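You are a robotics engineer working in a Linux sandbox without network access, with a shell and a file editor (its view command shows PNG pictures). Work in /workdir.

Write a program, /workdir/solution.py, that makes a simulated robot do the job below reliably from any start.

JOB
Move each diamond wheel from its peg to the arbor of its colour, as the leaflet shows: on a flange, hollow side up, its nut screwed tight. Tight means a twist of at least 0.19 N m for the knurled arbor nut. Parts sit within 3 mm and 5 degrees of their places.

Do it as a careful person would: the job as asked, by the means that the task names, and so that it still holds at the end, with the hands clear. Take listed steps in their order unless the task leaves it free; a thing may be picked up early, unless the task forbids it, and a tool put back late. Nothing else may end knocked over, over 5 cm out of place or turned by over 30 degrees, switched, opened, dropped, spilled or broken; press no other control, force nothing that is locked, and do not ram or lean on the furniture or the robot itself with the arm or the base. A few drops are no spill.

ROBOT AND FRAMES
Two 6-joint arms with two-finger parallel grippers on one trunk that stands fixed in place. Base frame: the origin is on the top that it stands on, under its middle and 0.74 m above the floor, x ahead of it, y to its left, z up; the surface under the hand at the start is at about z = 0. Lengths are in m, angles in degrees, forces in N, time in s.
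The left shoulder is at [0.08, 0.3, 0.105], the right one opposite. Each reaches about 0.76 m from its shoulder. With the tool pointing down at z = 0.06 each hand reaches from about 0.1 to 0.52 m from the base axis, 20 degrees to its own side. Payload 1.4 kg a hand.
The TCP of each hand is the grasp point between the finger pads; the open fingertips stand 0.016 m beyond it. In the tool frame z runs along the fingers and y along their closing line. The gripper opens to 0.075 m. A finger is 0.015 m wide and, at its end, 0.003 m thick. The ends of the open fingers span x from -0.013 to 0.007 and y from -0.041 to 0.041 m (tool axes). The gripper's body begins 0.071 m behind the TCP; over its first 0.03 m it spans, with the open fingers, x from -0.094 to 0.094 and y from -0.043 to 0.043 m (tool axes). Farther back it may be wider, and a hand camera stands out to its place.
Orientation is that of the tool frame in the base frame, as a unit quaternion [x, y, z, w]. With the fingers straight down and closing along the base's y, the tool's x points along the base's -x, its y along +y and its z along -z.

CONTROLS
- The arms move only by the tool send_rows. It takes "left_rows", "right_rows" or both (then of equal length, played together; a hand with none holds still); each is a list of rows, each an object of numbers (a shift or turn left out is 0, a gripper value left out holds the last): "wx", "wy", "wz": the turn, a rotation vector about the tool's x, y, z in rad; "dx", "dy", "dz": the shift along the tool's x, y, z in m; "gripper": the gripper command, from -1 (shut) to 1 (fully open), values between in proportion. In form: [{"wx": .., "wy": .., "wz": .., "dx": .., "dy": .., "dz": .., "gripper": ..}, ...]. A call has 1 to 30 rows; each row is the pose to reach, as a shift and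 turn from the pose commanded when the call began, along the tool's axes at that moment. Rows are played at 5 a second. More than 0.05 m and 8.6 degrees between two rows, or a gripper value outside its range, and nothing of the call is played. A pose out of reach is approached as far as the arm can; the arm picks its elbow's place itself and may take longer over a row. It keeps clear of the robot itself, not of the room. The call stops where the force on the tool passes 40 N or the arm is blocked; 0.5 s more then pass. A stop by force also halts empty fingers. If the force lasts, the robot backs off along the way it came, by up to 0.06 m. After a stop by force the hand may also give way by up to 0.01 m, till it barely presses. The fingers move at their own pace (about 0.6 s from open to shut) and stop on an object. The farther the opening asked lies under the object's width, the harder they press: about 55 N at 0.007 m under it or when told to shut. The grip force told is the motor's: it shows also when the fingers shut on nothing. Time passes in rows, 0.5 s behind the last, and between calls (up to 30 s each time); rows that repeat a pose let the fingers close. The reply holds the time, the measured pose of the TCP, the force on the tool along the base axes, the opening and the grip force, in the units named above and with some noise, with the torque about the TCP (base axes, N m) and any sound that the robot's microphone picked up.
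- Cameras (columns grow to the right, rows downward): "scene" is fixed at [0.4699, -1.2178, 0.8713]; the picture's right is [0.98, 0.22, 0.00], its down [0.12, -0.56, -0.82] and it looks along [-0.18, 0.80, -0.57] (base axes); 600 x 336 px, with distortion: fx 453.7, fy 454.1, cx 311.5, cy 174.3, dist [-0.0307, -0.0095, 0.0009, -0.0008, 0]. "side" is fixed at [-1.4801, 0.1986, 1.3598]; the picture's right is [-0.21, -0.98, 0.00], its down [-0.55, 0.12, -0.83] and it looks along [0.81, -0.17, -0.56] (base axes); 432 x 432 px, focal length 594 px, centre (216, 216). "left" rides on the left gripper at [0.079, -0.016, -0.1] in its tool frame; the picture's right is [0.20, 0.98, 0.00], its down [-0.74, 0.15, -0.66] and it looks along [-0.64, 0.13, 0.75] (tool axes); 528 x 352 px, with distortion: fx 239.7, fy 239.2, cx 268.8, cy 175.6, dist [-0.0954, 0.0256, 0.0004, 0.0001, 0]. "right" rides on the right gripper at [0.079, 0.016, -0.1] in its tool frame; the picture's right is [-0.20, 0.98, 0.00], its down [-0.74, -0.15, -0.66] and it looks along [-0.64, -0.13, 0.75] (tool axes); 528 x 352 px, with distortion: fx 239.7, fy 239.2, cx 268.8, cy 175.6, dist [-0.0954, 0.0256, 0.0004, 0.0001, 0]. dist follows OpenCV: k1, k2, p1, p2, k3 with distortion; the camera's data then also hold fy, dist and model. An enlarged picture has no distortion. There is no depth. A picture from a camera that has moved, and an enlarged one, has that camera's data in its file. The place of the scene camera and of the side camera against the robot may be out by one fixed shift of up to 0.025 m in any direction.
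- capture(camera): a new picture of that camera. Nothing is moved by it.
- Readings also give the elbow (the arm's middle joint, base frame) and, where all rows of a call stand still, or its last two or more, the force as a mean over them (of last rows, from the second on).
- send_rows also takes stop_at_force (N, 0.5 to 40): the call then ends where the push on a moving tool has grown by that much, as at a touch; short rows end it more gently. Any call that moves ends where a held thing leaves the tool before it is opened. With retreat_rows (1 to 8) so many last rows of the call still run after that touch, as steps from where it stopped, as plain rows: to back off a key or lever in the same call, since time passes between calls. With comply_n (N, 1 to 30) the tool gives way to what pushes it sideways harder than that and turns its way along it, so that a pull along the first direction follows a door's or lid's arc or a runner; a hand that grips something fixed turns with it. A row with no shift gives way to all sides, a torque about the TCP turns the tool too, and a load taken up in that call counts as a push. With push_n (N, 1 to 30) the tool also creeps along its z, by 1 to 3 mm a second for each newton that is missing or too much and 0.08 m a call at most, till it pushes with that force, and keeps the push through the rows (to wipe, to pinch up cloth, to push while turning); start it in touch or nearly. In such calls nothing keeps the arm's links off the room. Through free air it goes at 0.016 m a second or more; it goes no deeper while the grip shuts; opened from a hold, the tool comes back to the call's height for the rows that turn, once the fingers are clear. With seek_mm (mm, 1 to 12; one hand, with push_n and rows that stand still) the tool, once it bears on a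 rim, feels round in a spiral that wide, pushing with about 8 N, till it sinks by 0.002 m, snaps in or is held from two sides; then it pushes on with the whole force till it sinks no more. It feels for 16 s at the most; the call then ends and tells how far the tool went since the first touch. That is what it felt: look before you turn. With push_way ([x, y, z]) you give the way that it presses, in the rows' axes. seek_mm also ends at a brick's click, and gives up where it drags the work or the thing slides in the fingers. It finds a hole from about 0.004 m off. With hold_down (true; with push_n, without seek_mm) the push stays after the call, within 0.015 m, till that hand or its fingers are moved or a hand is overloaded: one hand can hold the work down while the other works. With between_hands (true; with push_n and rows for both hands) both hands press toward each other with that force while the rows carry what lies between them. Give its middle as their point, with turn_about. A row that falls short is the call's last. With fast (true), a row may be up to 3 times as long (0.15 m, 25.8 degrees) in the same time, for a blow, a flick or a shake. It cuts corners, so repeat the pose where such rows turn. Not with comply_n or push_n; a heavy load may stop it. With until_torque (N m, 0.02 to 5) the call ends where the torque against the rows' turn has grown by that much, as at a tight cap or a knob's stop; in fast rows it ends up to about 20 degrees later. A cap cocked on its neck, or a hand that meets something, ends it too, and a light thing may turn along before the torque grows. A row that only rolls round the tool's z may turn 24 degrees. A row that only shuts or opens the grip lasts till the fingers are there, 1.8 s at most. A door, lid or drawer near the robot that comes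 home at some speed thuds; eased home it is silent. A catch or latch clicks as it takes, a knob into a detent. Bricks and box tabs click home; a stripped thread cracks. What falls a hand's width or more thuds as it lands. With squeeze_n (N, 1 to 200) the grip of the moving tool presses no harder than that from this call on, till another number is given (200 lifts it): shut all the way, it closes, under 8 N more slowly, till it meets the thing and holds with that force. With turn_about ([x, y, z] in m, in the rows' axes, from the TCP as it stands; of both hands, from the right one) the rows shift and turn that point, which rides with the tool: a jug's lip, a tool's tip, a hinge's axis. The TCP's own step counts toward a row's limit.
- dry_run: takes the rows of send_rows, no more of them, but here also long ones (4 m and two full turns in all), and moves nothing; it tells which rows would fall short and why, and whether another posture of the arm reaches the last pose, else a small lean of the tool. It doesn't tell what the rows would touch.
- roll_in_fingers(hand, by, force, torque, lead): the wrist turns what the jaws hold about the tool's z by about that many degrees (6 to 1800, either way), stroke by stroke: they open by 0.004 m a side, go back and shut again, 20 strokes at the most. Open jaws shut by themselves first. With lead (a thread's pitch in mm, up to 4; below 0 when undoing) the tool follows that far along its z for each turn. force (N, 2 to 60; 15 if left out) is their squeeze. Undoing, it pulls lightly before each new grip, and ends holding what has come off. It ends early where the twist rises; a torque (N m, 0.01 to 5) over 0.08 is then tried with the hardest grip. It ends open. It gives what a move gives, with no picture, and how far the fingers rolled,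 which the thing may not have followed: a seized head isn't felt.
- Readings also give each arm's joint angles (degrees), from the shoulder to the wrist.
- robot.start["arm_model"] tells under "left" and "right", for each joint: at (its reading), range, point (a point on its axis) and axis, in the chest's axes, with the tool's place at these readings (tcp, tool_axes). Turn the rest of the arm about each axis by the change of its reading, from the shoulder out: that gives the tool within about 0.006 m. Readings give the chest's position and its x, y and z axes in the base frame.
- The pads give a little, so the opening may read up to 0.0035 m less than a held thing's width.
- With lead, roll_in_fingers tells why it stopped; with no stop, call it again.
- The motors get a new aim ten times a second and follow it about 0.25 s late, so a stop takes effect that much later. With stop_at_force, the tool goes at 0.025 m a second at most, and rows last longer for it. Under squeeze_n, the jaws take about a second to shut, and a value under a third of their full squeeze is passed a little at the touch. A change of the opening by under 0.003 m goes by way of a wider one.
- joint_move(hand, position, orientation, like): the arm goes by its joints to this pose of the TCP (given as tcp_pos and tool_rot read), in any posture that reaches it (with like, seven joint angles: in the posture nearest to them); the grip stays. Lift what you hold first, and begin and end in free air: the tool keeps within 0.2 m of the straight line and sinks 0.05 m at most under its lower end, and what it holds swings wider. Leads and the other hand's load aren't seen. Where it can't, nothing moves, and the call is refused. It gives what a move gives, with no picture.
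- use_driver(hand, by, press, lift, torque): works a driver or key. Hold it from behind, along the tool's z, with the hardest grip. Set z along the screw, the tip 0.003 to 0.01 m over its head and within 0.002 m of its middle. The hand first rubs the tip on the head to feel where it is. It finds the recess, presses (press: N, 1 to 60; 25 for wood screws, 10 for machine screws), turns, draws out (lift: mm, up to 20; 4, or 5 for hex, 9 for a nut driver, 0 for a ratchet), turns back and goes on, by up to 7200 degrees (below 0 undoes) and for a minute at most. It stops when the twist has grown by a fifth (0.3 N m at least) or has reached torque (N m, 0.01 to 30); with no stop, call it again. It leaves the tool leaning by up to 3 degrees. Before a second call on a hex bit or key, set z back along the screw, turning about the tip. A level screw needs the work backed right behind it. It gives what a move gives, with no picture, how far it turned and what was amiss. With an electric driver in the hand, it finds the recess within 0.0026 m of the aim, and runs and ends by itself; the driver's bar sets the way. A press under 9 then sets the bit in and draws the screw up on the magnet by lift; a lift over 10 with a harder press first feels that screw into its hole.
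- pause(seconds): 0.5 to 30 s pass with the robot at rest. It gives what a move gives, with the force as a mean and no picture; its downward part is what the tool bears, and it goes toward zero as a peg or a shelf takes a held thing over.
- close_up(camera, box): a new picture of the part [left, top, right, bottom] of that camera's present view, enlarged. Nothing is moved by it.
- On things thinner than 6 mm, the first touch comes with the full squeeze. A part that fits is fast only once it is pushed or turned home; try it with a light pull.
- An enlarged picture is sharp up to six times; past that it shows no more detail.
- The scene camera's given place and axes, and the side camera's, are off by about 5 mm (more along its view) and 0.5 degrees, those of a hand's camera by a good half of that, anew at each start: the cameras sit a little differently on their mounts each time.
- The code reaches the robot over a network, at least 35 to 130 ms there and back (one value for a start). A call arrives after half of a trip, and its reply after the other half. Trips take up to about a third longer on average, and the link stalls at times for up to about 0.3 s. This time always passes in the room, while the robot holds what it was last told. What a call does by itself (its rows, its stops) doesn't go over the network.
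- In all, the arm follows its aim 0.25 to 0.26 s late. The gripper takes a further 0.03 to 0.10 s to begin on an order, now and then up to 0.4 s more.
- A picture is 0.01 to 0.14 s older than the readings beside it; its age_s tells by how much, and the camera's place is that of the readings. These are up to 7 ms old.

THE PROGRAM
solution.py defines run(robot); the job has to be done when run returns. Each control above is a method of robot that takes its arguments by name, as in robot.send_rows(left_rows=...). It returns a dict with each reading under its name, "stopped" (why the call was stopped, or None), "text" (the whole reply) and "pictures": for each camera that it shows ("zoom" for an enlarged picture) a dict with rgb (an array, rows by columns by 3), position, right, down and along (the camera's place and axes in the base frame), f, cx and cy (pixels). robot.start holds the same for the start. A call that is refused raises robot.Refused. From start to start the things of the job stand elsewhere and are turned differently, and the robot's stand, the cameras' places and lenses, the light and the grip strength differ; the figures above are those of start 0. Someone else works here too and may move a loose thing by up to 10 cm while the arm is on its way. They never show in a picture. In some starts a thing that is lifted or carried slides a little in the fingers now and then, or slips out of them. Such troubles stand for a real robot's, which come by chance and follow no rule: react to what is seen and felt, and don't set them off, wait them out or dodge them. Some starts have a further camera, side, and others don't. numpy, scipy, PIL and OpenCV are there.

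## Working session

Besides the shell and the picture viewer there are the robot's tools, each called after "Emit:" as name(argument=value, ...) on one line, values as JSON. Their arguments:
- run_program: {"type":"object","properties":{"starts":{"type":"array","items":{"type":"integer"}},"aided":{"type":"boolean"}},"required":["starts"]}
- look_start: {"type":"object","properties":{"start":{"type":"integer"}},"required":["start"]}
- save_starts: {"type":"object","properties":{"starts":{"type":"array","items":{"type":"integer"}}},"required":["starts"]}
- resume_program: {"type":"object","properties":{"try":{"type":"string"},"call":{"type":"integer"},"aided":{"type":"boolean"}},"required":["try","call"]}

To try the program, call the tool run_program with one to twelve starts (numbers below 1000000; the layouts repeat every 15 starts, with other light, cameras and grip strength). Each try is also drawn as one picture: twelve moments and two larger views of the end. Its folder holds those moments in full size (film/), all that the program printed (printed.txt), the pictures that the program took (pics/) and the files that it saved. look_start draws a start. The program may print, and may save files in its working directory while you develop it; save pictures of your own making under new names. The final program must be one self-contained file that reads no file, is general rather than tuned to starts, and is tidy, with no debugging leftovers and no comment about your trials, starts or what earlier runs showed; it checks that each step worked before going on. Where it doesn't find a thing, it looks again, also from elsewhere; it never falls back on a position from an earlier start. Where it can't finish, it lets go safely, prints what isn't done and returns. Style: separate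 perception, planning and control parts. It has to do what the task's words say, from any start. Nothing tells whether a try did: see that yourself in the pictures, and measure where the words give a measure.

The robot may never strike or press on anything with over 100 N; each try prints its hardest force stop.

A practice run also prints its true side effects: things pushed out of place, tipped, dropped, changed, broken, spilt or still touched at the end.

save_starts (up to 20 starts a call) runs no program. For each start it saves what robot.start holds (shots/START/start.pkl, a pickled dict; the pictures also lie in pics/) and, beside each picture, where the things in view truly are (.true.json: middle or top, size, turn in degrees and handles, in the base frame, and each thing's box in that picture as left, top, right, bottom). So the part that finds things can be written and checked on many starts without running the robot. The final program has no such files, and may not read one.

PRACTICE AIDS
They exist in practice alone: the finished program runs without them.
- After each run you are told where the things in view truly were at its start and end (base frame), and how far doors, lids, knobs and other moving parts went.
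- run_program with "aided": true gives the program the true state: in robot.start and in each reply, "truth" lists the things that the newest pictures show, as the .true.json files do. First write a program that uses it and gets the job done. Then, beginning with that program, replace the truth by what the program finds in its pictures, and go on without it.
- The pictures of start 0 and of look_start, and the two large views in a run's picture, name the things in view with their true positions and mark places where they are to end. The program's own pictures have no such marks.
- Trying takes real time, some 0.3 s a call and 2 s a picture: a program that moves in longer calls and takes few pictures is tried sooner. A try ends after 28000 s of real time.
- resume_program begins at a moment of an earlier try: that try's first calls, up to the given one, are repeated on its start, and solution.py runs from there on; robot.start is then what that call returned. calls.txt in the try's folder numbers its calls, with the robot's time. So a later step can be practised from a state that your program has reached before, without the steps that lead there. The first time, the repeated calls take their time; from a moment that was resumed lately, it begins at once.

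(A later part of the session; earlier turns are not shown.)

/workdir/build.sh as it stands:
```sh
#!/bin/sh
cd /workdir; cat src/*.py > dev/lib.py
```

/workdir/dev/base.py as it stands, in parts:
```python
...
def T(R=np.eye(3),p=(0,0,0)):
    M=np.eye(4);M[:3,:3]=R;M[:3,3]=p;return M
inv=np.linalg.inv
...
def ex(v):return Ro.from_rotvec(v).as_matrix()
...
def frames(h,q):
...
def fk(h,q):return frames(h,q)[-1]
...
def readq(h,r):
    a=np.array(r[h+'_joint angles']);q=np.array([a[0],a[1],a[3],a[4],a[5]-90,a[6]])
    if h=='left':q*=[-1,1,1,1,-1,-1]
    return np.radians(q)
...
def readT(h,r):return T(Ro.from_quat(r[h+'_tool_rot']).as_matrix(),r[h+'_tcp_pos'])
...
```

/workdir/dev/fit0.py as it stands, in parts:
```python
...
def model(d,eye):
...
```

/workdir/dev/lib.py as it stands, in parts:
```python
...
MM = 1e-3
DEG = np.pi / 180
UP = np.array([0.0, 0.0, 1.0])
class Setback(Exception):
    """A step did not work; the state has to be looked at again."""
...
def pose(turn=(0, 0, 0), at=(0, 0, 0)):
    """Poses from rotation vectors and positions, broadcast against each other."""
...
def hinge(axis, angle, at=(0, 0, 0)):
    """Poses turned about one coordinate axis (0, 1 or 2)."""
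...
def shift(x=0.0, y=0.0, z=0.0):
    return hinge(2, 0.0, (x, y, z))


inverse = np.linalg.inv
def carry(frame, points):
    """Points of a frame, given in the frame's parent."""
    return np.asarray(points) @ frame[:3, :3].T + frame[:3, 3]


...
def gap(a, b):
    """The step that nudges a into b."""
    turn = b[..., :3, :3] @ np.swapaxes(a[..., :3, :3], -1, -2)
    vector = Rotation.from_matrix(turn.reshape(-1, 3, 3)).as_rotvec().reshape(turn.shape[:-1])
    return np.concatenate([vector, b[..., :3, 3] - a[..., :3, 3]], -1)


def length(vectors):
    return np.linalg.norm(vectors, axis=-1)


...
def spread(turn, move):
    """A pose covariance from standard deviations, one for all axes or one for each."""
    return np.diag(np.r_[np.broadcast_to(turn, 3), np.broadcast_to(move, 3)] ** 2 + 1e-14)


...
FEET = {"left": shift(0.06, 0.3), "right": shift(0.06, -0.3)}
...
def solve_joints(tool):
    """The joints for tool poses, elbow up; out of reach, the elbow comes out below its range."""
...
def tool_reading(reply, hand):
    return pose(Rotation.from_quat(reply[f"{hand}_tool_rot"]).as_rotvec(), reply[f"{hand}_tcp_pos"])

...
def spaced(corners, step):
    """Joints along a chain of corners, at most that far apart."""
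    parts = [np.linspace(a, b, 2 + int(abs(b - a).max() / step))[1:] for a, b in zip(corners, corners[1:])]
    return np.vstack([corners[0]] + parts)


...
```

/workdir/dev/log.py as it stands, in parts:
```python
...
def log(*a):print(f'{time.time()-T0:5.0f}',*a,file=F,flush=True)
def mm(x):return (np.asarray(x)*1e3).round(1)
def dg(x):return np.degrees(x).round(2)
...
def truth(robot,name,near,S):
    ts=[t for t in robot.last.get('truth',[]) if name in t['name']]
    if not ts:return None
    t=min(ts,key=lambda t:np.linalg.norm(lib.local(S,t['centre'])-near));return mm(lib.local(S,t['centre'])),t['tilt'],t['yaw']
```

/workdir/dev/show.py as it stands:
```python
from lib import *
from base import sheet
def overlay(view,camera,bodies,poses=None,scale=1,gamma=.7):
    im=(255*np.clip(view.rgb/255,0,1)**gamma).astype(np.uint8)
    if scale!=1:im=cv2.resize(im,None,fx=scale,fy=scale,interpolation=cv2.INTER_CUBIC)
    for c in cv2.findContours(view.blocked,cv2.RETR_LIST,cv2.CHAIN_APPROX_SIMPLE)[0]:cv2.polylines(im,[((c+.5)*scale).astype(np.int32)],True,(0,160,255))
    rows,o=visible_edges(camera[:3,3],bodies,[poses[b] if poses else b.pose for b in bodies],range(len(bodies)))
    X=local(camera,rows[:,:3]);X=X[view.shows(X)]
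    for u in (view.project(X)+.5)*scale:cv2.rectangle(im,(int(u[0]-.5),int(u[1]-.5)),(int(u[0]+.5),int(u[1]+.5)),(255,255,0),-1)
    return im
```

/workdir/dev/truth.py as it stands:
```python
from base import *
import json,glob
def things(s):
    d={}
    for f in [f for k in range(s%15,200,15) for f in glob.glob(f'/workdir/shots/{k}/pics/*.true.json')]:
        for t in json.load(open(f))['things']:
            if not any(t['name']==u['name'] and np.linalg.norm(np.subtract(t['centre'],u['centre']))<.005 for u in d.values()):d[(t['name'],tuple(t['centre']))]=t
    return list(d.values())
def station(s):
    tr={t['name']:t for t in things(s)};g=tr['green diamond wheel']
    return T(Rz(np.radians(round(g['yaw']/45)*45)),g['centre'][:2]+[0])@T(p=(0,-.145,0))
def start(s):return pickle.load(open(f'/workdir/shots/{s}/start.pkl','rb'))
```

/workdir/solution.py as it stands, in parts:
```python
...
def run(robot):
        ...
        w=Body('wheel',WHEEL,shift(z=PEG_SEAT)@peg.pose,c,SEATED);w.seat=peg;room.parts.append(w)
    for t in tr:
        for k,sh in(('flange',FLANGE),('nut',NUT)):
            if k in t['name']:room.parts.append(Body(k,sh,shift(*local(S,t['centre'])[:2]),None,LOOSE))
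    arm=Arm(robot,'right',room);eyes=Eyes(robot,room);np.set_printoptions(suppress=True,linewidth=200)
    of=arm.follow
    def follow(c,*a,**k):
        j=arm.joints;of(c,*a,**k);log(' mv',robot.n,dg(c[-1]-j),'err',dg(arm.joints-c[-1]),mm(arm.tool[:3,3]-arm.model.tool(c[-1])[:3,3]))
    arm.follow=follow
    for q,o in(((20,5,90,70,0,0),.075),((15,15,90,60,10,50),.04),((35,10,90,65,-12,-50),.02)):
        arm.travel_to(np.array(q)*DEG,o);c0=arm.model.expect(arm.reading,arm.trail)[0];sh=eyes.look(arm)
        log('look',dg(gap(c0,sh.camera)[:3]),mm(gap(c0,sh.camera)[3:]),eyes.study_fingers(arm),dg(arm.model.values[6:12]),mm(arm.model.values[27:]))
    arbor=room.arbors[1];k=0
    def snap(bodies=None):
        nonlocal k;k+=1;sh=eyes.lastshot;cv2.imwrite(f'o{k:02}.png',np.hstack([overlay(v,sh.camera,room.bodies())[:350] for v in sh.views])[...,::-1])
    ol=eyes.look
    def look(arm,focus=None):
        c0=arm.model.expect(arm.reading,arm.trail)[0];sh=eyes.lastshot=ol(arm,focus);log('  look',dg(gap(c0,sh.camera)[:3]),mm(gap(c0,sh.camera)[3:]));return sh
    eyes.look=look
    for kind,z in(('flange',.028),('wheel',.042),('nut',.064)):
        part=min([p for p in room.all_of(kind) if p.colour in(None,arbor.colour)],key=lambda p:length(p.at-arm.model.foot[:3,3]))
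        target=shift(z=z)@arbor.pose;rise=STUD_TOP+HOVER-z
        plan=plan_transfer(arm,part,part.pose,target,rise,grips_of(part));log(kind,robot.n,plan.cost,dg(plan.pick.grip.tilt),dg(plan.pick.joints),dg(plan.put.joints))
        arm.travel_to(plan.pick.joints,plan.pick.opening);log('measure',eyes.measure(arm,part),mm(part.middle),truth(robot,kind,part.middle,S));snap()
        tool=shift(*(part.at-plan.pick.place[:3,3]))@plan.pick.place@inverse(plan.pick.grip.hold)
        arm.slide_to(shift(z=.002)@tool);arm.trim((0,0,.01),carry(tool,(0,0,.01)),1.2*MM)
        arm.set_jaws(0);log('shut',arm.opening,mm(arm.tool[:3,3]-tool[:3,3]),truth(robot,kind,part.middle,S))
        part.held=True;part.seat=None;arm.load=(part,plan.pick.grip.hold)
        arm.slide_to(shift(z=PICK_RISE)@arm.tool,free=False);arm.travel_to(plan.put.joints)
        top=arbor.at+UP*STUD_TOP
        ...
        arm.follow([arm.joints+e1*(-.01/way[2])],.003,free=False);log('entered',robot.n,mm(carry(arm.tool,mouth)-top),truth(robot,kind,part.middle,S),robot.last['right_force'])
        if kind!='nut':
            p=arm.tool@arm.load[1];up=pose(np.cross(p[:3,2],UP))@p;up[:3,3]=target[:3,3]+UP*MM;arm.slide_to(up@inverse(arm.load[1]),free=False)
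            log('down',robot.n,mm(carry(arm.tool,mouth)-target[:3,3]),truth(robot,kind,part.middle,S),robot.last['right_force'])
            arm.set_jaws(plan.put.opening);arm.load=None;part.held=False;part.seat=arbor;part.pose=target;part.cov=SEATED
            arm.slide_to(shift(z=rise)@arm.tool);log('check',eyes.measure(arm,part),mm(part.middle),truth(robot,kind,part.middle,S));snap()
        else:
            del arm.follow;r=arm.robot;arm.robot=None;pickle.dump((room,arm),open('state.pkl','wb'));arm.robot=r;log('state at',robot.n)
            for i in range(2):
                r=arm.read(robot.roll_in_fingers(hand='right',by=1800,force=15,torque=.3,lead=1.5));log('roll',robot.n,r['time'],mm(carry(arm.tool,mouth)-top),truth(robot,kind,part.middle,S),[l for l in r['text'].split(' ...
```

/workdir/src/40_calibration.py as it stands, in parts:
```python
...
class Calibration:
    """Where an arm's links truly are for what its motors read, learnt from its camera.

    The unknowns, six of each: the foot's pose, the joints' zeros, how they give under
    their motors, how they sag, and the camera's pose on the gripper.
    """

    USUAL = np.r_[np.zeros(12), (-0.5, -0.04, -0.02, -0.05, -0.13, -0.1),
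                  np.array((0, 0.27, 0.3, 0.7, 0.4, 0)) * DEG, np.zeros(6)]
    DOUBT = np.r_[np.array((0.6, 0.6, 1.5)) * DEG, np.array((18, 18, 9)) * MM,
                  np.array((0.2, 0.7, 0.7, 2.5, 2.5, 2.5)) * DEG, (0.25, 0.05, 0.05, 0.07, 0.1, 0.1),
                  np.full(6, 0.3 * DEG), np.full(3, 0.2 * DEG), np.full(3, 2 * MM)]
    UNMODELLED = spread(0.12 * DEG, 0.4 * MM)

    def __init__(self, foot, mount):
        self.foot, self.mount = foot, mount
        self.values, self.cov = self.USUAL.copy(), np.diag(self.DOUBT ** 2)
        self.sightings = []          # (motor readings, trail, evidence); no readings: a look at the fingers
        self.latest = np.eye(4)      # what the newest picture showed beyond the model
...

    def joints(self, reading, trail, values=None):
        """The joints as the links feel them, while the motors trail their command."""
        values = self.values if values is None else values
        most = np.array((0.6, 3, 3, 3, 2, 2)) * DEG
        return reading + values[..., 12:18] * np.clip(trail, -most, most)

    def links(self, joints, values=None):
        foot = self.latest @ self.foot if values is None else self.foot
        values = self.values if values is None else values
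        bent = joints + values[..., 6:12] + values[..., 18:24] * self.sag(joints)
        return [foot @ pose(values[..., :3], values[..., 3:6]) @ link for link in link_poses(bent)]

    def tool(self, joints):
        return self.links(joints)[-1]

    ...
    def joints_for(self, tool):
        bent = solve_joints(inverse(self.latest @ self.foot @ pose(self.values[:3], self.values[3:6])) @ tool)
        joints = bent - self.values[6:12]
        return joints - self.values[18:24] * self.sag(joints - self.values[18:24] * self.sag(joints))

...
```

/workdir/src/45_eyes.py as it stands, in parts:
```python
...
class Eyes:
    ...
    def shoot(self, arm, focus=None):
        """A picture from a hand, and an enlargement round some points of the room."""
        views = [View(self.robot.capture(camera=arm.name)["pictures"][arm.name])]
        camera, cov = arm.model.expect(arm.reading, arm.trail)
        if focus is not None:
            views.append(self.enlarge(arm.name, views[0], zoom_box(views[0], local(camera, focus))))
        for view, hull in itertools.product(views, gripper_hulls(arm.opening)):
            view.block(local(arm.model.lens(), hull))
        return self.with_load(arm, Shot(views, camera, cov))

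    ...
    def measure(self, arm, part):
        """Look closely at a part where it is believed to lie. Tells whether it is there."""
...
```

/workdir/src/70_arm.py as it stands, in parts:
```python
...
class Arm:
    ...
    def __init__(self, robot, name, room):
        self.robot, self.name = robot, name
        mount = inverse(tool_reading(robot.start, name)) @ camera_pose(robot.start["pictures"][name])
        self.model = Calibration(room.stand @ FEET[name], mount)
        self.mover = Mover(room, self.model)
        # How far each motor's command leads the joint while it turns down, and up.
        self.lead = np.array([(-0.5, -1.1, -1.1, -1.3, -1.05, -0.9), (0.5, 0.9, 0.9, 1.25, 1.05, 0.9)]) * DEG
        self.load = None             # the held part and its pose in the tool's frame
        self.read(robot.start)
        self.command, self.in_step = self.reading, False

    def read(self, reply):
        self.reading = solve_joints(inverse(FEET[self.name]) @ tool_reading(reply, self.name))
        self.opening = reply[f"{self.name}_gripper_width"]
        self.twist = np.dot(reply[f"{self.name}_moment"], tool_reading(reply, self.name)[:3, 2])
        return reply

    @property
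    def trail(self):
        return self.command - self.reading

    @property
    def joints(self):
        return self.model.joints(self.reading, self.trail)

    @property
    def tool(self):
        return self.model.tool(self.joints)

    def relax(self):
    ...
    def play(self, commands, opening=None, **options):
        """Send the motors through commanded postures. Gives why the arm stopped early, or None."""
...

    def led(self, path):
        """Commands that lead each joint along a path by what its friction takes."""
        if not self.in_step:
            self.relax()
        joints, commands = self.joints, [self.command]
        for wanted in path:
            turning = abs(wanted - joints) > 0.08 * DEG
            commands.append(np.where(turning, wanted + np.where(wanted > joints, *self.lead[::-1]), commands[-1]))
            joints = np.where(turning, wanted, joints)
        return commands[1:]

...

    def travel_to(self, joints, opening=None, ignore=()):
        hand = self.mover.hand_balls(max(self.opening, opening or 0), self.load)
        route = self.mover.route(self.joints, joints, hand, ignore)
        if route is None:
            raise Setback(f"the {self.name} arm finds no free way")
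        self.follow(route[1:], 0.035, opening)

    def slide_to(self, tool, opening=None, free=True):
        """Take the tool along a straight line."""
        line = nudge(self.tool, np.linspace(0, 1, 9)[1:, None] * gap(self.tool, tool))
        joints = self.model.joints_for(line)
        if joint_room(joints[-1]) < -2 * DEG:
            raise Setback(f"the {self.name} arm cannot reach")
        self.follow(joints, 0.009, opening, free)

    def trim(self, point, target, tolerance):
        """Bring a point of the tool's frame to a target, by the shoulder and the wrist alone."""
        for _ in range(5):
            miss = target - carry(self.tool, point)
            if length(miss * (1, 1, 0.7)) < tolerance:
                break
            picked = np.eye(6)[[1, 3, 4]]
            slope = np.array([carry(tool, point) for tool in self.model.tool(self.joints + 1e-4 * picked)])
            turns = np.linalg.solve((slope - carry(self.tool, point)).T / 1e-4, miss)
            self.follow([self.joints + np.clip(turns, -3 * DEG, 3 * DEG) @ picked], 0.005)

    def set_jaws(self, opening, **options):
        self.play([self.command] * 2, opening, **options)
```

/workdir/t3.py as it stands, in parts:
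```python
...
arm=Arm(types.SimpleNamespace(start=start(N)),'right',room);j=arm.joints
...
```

View /workdir/v/a.png

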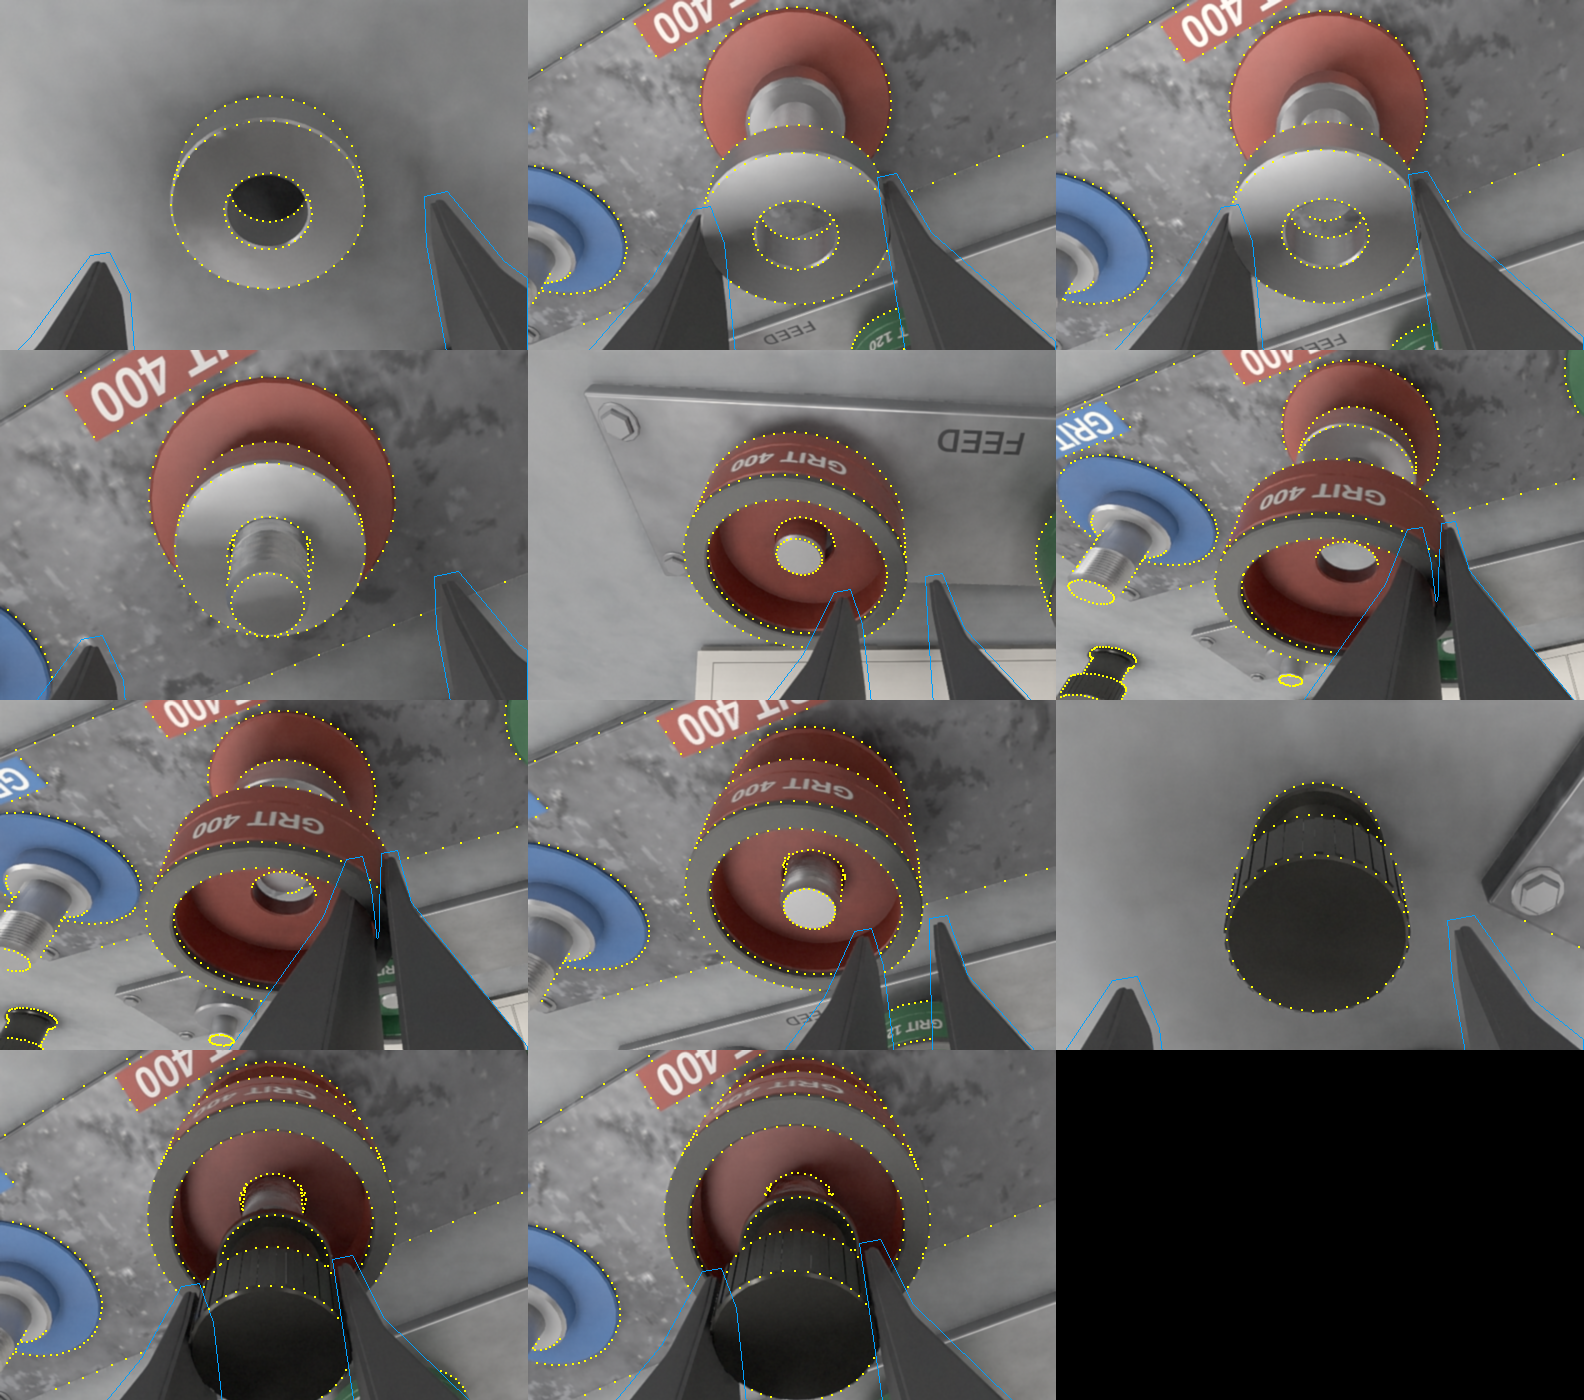

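```bash
cd /workdir; cat >> dev/truth.py <<'EOF'
def calls(run):
    f=open(glob.glob(f'/workdir/runs/{run}*/calls.pkl')[0],'rb');out=[]
    while True:
        try:out.append(pickle.load(f))
        except (EOFError,pickle.UnpicklingError):return out
EOF
cat > t2.py <<'EOF'
import sys;sys.path.insert(0,'dev')
from truth import *
from show import *
C=calls('009');R=[r for k,kw,r in C[1:] if 'left_tcp_pos' in r]
print('tcp',np.std([r['left_tcp_pos'] for r in R],0)*1e3,'quat',np.std([r['left_tool_rot'] for r in R],0),'ang',np.std([r['left_joint angles'] for r in R],0),'elbow',np.std([r['left_elbow'] for r in R],0)*1e3,'mom',np.std([r['left_moment'] for r in R],0),'F',np.std([r['left_force'] for r in R],0))
d=np.degrees([solve_joints(inverse(FEET['right'])@tool_reading(r,'right'))-readq('right',r) for r in R]);print(d.mean(0),d.std(0))
g=np.array([gap(fk('right',readq('right',r)),tool_reading(r,'right')) for r in R])/([DEG]*3+[MM]*3);print(g.mean(0),g.std(0))
g=np.array([frames('right',readq('right',r))[2][:3,3]-r['right_elbow'] for r in R])/MM;print(g.mean(0),g.std(0))
print(C[82][2]['text']);print(C[83][2]['stopped'],[k for k in C[83][2] if k not in C[81][2]])
EOF
python t2.py; tail -5 runs/009_start13/calls.txt
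```

```text
tcp [0.     0.0531 0.    ] quat [0.0001 0.     0.0002 0.    ] ang [0.0137 0.     0.     0.     0.     0.     0.    ] elbow [0.0556 0.1942 0.0337] mom [0.0172 0.0204 0.0195] F [0.5148 0.5499 0.5407]
[-0.0073 -0.0128  0.0098 -0.007  -0.0021 -0.0022] [0.0463 0.055  0.0954 0.0732 0.0546 0.057 ]
[ 0.0061 -0.0051 -0.0044 -0.0029 -0.0112  0.027 ] [0.0517 0.057  0.0529 0.2267 0.2647 0.2203]
[0.0401 0.0851 0.0458] [0.2529 0.2599 0.3158]
time: 190.3
left_tcp_pos: [0.3053, 0.2936, 0.1448]
left_tool_rot: [-0.005, 1.0, -0.008, -0.004]
left_force: [1.1, -0.5, 0.0]
left_mean force: [-0.19, 0.0, 0.0]
left_moment: [-0.01, 0.0, 0.01]
left_gripper_width: 0.075
left_grasp_force: 0.1
left_joint angles: [0.7, 4.3, 0.0, 95.8, 80.4, 89.0, 1.1]
left_elbow: [0.1002, 0.3, 0.368]
right_tcp_pos: [0.3491, -0.1542, 0.0916]
right_tool_rot: [0.745, 0.663, -0.074, -0.018]
right_force: [2.8, 2.0, 3.7]
right_mean force: [2.55, 1.69, 3.77]
right_moment: [-0.11, 0.06, 0.01]
right_gripper_width: 0.0749
right_grasp_force: 0.0
right_joint angles: [20.4, 14.8, 0.0, 95.2, 78.6, 91.1, 117.1]
right_elbow: [0.1419, -0.2701, 0.3599]
chest position: [0.0001, 0.0001, 0.1049]
chest axes: [[1.0, 0.0, 0.0], [0.0, 1.0, 0.0], [0.0, 0.0, 1.0]]
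fingers rolled: 103.0
strokes: 5
None ['fingers rolled', 'strokes']
79 114.3 s send_rows
80 115.6 s send_rows
81 117.8 s send_rows
82 190.3 s roll_in_fingers
83 263.9 s roll_in_fingers
```

View /workdir/runs/009_start13/film.png

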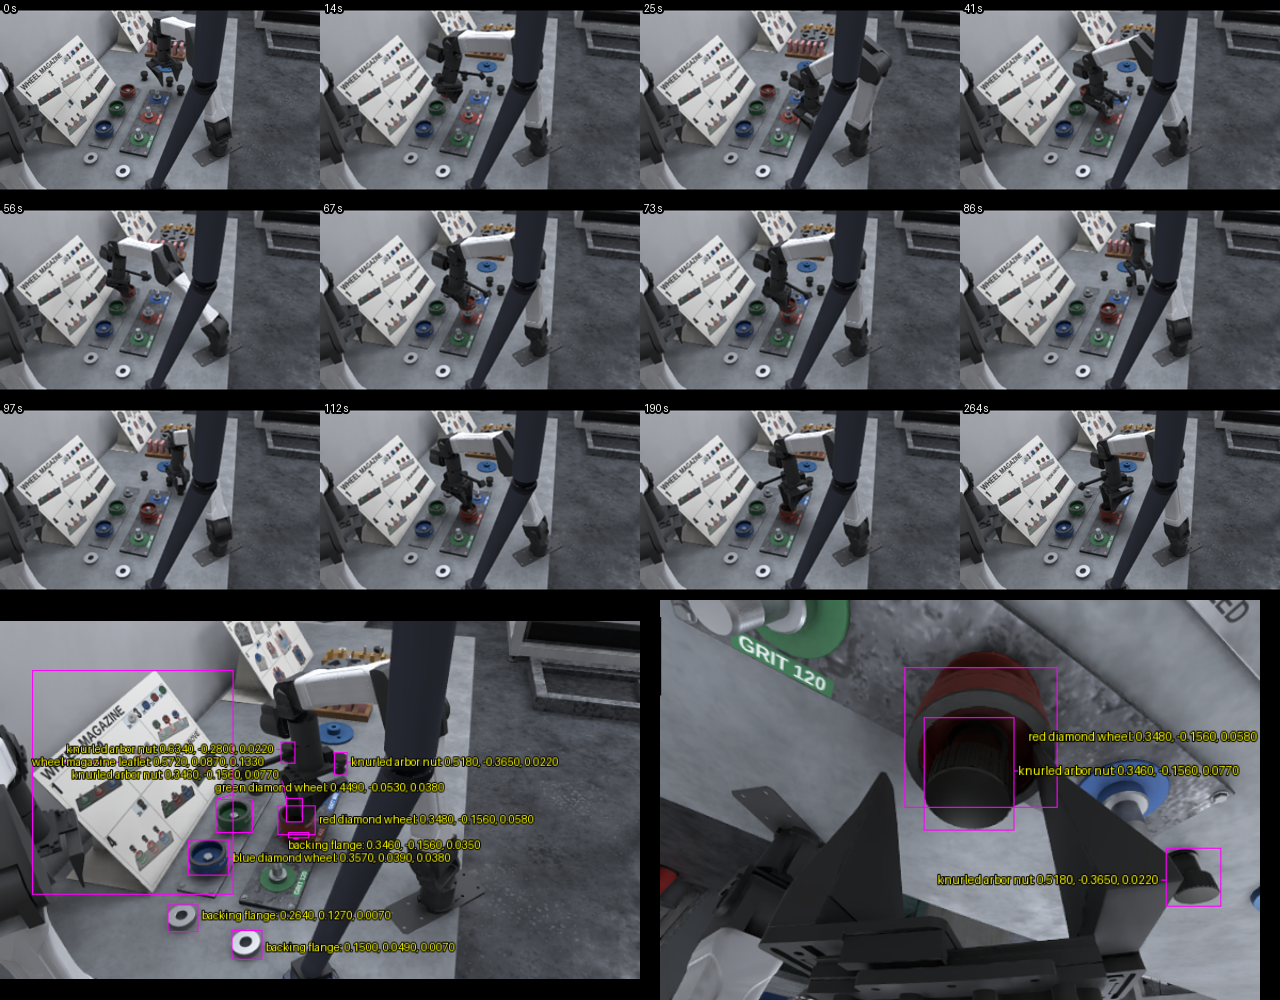

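```bash
cd /workdir; cat >> dev/truth.py <<'EOF'
def commands(C,h):
    import lib
    cmd=None;out=[]
    for n,(k,kw,r) in enumerate(C):
        if isinstance(r,str):continue
        if k=='joint_move' and kw['hand']==h:cmd=T(Ro.from_quat(kw['orientation']).as_matrix(),kw['position']);P=[cmd]
        elif k=='send_rows' and h+'_rows' in kw:P=[cmd@T(ex([w['wx'],w['wy'],w['wz']]),[w['dx'],w['dy'],w['dz']]) for w in kw[h+'_rows']];cmd=P[-1]
        else:continue
        out.append((n,r['time'],lib.solve_joints(inv(lib.FEET[h])@np.array(P)),lib.solve_joints(inv(lib.FEET[h])@readT(h,r)),readq(h,r),r))
    return out
EOF
cat > t2.py <<'EOF'
import sys;sys.path.insert(0,'dev')
from truth import *
np.set_printoptions(precision=2)
for n,t,c,q,qa,r in commands(calls('009'),'right'):
    if 34<=n<=43 or 62<=n<=68 or 73<=n<=81:print(n,t,np.degrees(c[-1]),np.degrees(qa),np.degrees(c[-1]-(q+qa)/2))
EOF
python t2.py| sed 's/  */ /g'
```

```text
34 49.7 [ 21.72 52.22 37.07 81.33 -5.69 -34.17] [ 22.1 50.4 38.5 79.9 -5. -33.5] [-0.36 1.84 -1.52 1.47 -0.72 -0.69]
37 52.8 [ 22.96 47.89 49.69 69.61 -5.69 -34.2 ] [ 22.6 50.3 48. 71.6 -4.9 -33.4] [ 0.36 -2.39 1.64 -1.98 -0.79 -0.78]
38 54.2 [ 22.96 48.68 49.69 70.05 -5.69 -34.2 ] [ 22.6 50.3 48.2 71.5 -5. -33.6] [ 0.36 -1.57 1.43 -1.42 -0.68 -0.6 ]
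39 55.6 [ 22.96 48.56 49.69 69.9 -5.69 -34.2 ] [ 22.6 50.1 48.5 71.3 -5. -33.6] [ 0.36 -1.51 1.12 -1.35 -0.67 -0.61]
40 56.9 [ 22.96 48.38 49.69 69.9 -5.69 -34.2 ] [ 22.6 50. 48.6 71.2 -5. -33.6] [ 0.36 -1.59 1. -1.27 -0.67 -0.61]
41 58.3 [ 22.96 48.3 49.69 69.61 -5.69 -34.2 ] [ 22.7 50. 48.7 71.2 -4.9 -33.6] [ 0.23 -1.72 1.06 -1.61 -0.79 -0.63]
42 59.7 [ 22.96 48.44 49.69 69.8 -3.27 -34.2 ] [ 22.7 50. 48.7 71.1 -4.2 -33.6] [ 0.22 -1.52 0.89 -1.23 0.93 -0.61]
43 61.0 [ 22.96 48.44 49.69 69.8 -3.27 -34.2 ] [ 22.7 49.9 48.9 70.8 -3.7 -33.7] [ 0.22 -1.48 0.82 -1.08 0.4 -0.54]
62 88.5 [-10.39 33.24 82.63 62.39 0.83 1.04] [-10.7 31.7 81.7 63.9 1.5 0.4] [ 0.34 1.53 0.9 -1.48 -0.67 0.68]
63 90.0 [-10.39 33.89 82.63 65.81 0.75 1.04] [-10.7 32.4 82. 64.4 1.5 0.5] [ 0.34 1.47 0.62 1.41 -0.75 0.56]
64 91.4 [-10.39 30.73 82.63 62.36 0.76 1.04] [-10.7 32.3 82.3 63.4 1.5 0.5] [ 0.31 -1.55 0.33 -1.07 -0.77 0.53]
65 92.7 [-10.39 30.53 82.63 62.36 0.76 1.04] [-10.7 32.3 82.3 63.4 1.5 0.5] [ 0.29 -1.75 0.33 -1.07 -0.77 0.52]
66 94.1 [-10.39 30.53 82.63 62.36 0.76 1.04] [-10.7 32.2 82.4 63.4 1.5 0.5] [ 0.29 -1.7 0.29 -1.08 -0.77 0.51]
67 95.5 [-10.39 30.54 82.63 62.36 0.76 1.04] [-10.7 32.2 82.4 63.4 1.5 0.5] [ 0.28 -1.69 0.28 -1.07 -0.77 0.51]
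68 97.2 [-10.39 30.54 82.63 62.36 0.76 1.04] [-10.7 32.2 82.4 63.4 1.4 0.5] [ 0.29 -1.64 0.22 -1.01 -0.66 0.52]
73 108.0 [28.61 22.96 80.56 78.95 2.15 2.44] [28.3 22. 82.4 76.8 1.4 1.9] [ 0.32 1. -1.91 2.22 0.71 0.52]
76 110.2 [28.61 20.23 80.56 79.15 2.15 2.44] [28.3 22. 81.9 77.5 1.4 1.9] [ 0.29 -1.74 -1.37 1.69 0.74 0.56]
77 111.5 [28.61 23.36 80.56 79.66 2.5 2.44] [28.3 22.3 82. 77.8 1.8 1.9] [ 0.29 1.07 -1.47 1.92 0.69 0.55]
78 112.9 [28.61 20.59 80.56 79.56 1.03 2.44] [28.2 22.2 81.8 77.8 1.6 1.9] [ 0.4 -1.61 -1.26 1.76 -0.53 0.55]
79 114.3 [28.61 20.59 80.56 79.78 0.76 2.44] [28.3 22.2 81.8 77.9 1.6 1.9] [ 0.31 -1.63 -1.2 1.89 -0.8 0.57]
80 115.6 [28.61 20.59 80.56 79.89 0.96 2.44] [28.3 22.2 81.8 77.9 1.6 1.9] [ 0.31 -1.64 -1.17 1.98 -0.6 0.57]
81 117.8 [28.61 25.48 80.56 79.89 0.96 2.44] [28.4 24.5 81.9 77.6 1.4 2. ] [ 0.21 1.03 -1.39 2.32 -0.45 0.46]
```

```bash
cd /workdir; python - <<'EOF'
p='src/40_calibration.py';s=open(p).read()
s=s.replace("""the joints' zeros, how they give under
    their motors, how they sag, and the camera's pose on the gripper.""","""the joints' zeros, their play, their sag,
    and the camera's pose on the gripper.""")
s=s.replace("(-0.5, -0.04, -0.02, -0.05, -0.13, -0.1),","np.array((0.17, 0.04, 0.02, 0.06, 0.12, 0.08)) * DEG,")
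s=s.replace("(0.25, 0.05, 0.05, 0.07, 0.1, 0.1),","np.full(6, 0.08 * DEG),")
a=s.index('    def joints(self, reading, trail');b=s.index('    def links(')
s=s[:a]+'''    def joints(self, reading, sense, values=None):
        """The joints behind their play; sense is the way that each motor last turned."""
        return reading - (self.values if values is None else values)[..., 12:18] * sense

'''+s[b:]
s=s.replace("trail","sense")
open(p,'w').write(s)
p='src/45_eyes.py';s=open(p).read();s=s.replace("arm.trail","arm.sense");open(p,'w').write(s)
p='src/70_arm.py';s=open(p).read()
s=s.replace('''    @property
    def trail(self):
        return self.command - self.reading

''','').replace("self.trail","self.sense")
s=s.replace("        self.read(robot.start)\n","        self.sense = np.zeros(6)\n        self.read(robot.start)\n")
s=s.replace("[(-0.5, -1.1, -1.1, -1.3, -1.05, -0.9), (0.5, 0.9, 0.9, 1.25, 1.05, 0.9)]","[(-0.5, -1.25, -1.2, -1.3, -0.95, -0.8), (0.5, 1.05, 1.0, 1.4, 0.95, 0.8)]")
a=s.index('    def led(');b=s.index('    def travel_to(')
s=s[:a]+'''    def paced(self, corners, stride):
        """Postures for rows along a chain of corners, gently started and ended."""
        path = spaced([self.joints, *corners], 0.5 * DEG)
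        tools = self.model.tool(path)
        steps = gap(tools[:-1], tools[1:])
        covered = np.r_[0, np.cumsum(np.maximum(length(steps[:, 3:]), 0.25 * length(steps[:, :3])) + 1e-9)]
        ramp = np.arange(1, 4 + int(covered[-1] / stride))
        pace = np.cumsum(np.minimum(np.minimum(ramp / 2, ramp[::-1] / 4), 1))
        return np.stack([np.interp(covered[-1] * pace / pace[-1], covered, joint) for joint in path.T], -1)

    def follow(self, corners, stride, opening=None, free=True, **options):
        """Go through postures, each joint led by what its friction takes, and come to rest.

        Where the move is free of contact, what it misses by corrects the leads.
        """
        resting = self.lead.mean(0)
        joints, sense, commands = self.joints, np.zeros(6), []
        for wanted in self.paced(corners, stride):
            turning = abs(wanted - joints) > 0.08 * DEG
            sense, joints = np.where(turning, np.sign(wanted - joints), sense), np.where(turning, wanted, joints)
            commands.append(joints + np.choose(sense.astype(int) + 1, (self.lead[0], resting, self.lead[1])))
        before = self.reading
        stopped = self.play(commands + commands[-1:] * 3 + [joints + resting], opening, **options)
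        self.sense = np.where((sense != 0) & (abs(self.reading - before) > 0.15 * DEG), sense, self.sense)
        if stopped and not options:
            raise Setback(f"the {self.name} arm was stopped: {stopped}")
        if free and not stopped:
            miss = np.clip(joints - self.joints, -0.8 * DEG, 0.8 * DEG)
            self.lead += np.array([sense < 0, sense > 0]) * miss * np.where(abs(self.reading - before) < DEG, 1, 0.6)

'''+s[b:]
a=s.index('    def trim(');b=s.index('    def set_jaws(')
s=s[:a]+'''    def swings(self, point):
        """How a point of the tool's frame moves with each joint."""
        return (self.model.tool(self.joints + 1e-4 * np.eye(6)) @ np.r_[point, 1] - self.tool @ np.r_[point, 1])[:, :3] / 1e-4

    def trim(self, point, target, across, along):
        """Bring a point of the tool's frame to a target: across by the wrist, up or down by the shoulder."""
        used = [1, 3, 4]
        for _ in range(8):
            swings = self.swings(point)[used]
            turns = np.linalg.solve(swings.T, target - carry(self.tool, point))
            turns *= abs(turns) * length(swings) > (along, across, across)
            if not turns.any():
                return True
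            self.follow([self.joints + np.clip(turns, -3 * DEG, 3 * DEG) @ np.eye(6)[used]], 0.005)
        return False

'''+s[b:]
open(p,'w').write(s)
p='solution.py';s=open(p).read()
s=s.replace("arm.trail","arm.sense").replace("1.2*MM)","1*MM,1.2*MM)").replace(".7*MM)",".6*MM,1.5*MM)")
a=s.index("            for i in range(2):")
s=s[:a]+'''            arm.follow=follow
            def info(t):log(t,robot.n,'q5',dg(arm.joints[5]),mm(carry(arm.tool,mouth)-arbor.at),truth(robot,kind,part.middle,S),'tw',round(arm.twist,2),'w',arm.opening,robot.last['right_grasp_force'],robot.last['right_force'],dg(arm.command-arm.reading),[l for l in robot.last['text'].split('\\n') if not l.startswith(('left','right','chest','time'))])
            p=arm.tool@arm.load[1];up=pose(np.cross(p[:3,2],UP))@p;up[:3,3]=arbor.at+UP*.054;hold=arm.load[1];arm.slide_to(up@inverse(hold),free=False);info('pressed')
            def arc(a,b,z0,z1):return arm.model.joints_for(np.array([shift(z=z-up[2,3])@up@hinge(2,-t*DEG)@inverse(hold) for t,z in zip(np.linspace(a,b,20),np.linspace(z0,z1,20))]))
            z=.054;arm.follow(arc(0,90,z,z),.03,free=False);info('turned')
            hold=plan.pick.grip.hold;mouth=hold[:3,3];arm.load=None;part.held=False;part.seat=arbor;part.pose=shift(z=.055)@arbor.pose;part.cov=spread(0,(.3*MM,.3*MM,3*MM))
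            for i in range(3):
                arm.set_jaws(.054);arm.follow(arc(90,-90,z+.003,z+.003),.035);info('back');log('check',eyes.measure(arm,part),mm(part.middle));snap()
                arm.trim(mouth,arbor.at+UP*(z+.002),1*MM,1.5*MM);arm.set_jaws(0,squeeze_n=15);arm.set_jaws(0);info('shut')
                for a in(-90,-30,30):arm.follow(arc(a,a+60,z,z),.03,free=False);info('turned')
                z-=.00075
            del arm.follow;r=arm.robot;arm.robot=None;pickle.dump((room,arm,up,hold,z),open('state2.pkl','wb'));arm.robot=r;log('state at',robot.n)
'''
open(p,'w').write(s)
EOF
./build.sh
```

```text
(no output)
```

Emit:
run_program(starts=[13], aided=true)

```text
start 13: the program ran to its end; ended at 197 s after 108 calls; force stops 0; side effects: wm nut0 is still touched; picture: runs/010_start13/film.png
truly, at the start (base frame, m): backing flange middle [0.15, 0.049, 0.007], turned -106.0 degrees; green diamond wheel middle [0.449, -0.053, 0.038], turned -45.0 degrees; backing flange middle [0.229, -0.236, 0.007], turned -172.0 degrees; red diamond wheel middle [0.54, -0.144, 0.038], turned -44.0 degrees; backing flange middle [0.264, 0.127, 0.007], turned -139.0 degrees; blue diamond wheel middle [0.357, 0.039, 0.038], turned -45.0 degrees; knurled arbor nut middle [0.427, -0.373, 0.022], turned -38.0 degrees; knurled arbor nut middle [0.518, -0.365, 0.022], turned -60.0 degrees; knurled arbor nut middle [0.634, -0.28, 0.022], turned 27.0 degrees; clamp disc middle [0.679, -0.445, 0.013], turned -5.0 degrees; wheel magazine leaflet middle [0.572, 0.087, 0.133], turned -43.0 degrees; grinding segment middle [0.73, -0.578, 0.049], turned 45.0 degrees; grinding segment middle [0.758, -0.55, 0.049], turned 45.0 degrees
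truly, at the end (base frame, m): backing flange middle [0.15, 0.049, 0.007], turned -106.0 degrees; green diamond wheel middle [0.449, -0.053, 0.038], turned -45.0 degrees; backing flange middle [0.346, -0.156, 0.035], turned -165.0 degrees; red diamond wheel middle [0.346, -0.156, 0.056], turned -70.0 degrees; backing flange middle [0.264, 0.127, 0.007], turned -139.0 degrees; blue diamond wheel middle [0.357, 0.039, 0.038], turned -45.0 degrees; knurled arbor nut middle [0.346, -0.156, 0.074], turned 91.0 degrees; knurled arbor nut middle [0.518, -0.365, 0.022], turned -60.0 degrees; knurled arbor nut middle [0.634, -0.28, 0.022], turned 27.0 degrees; wheel magazine leaflet middle [0.572, 0.087, 0.133], turned -43.0 degrees
```

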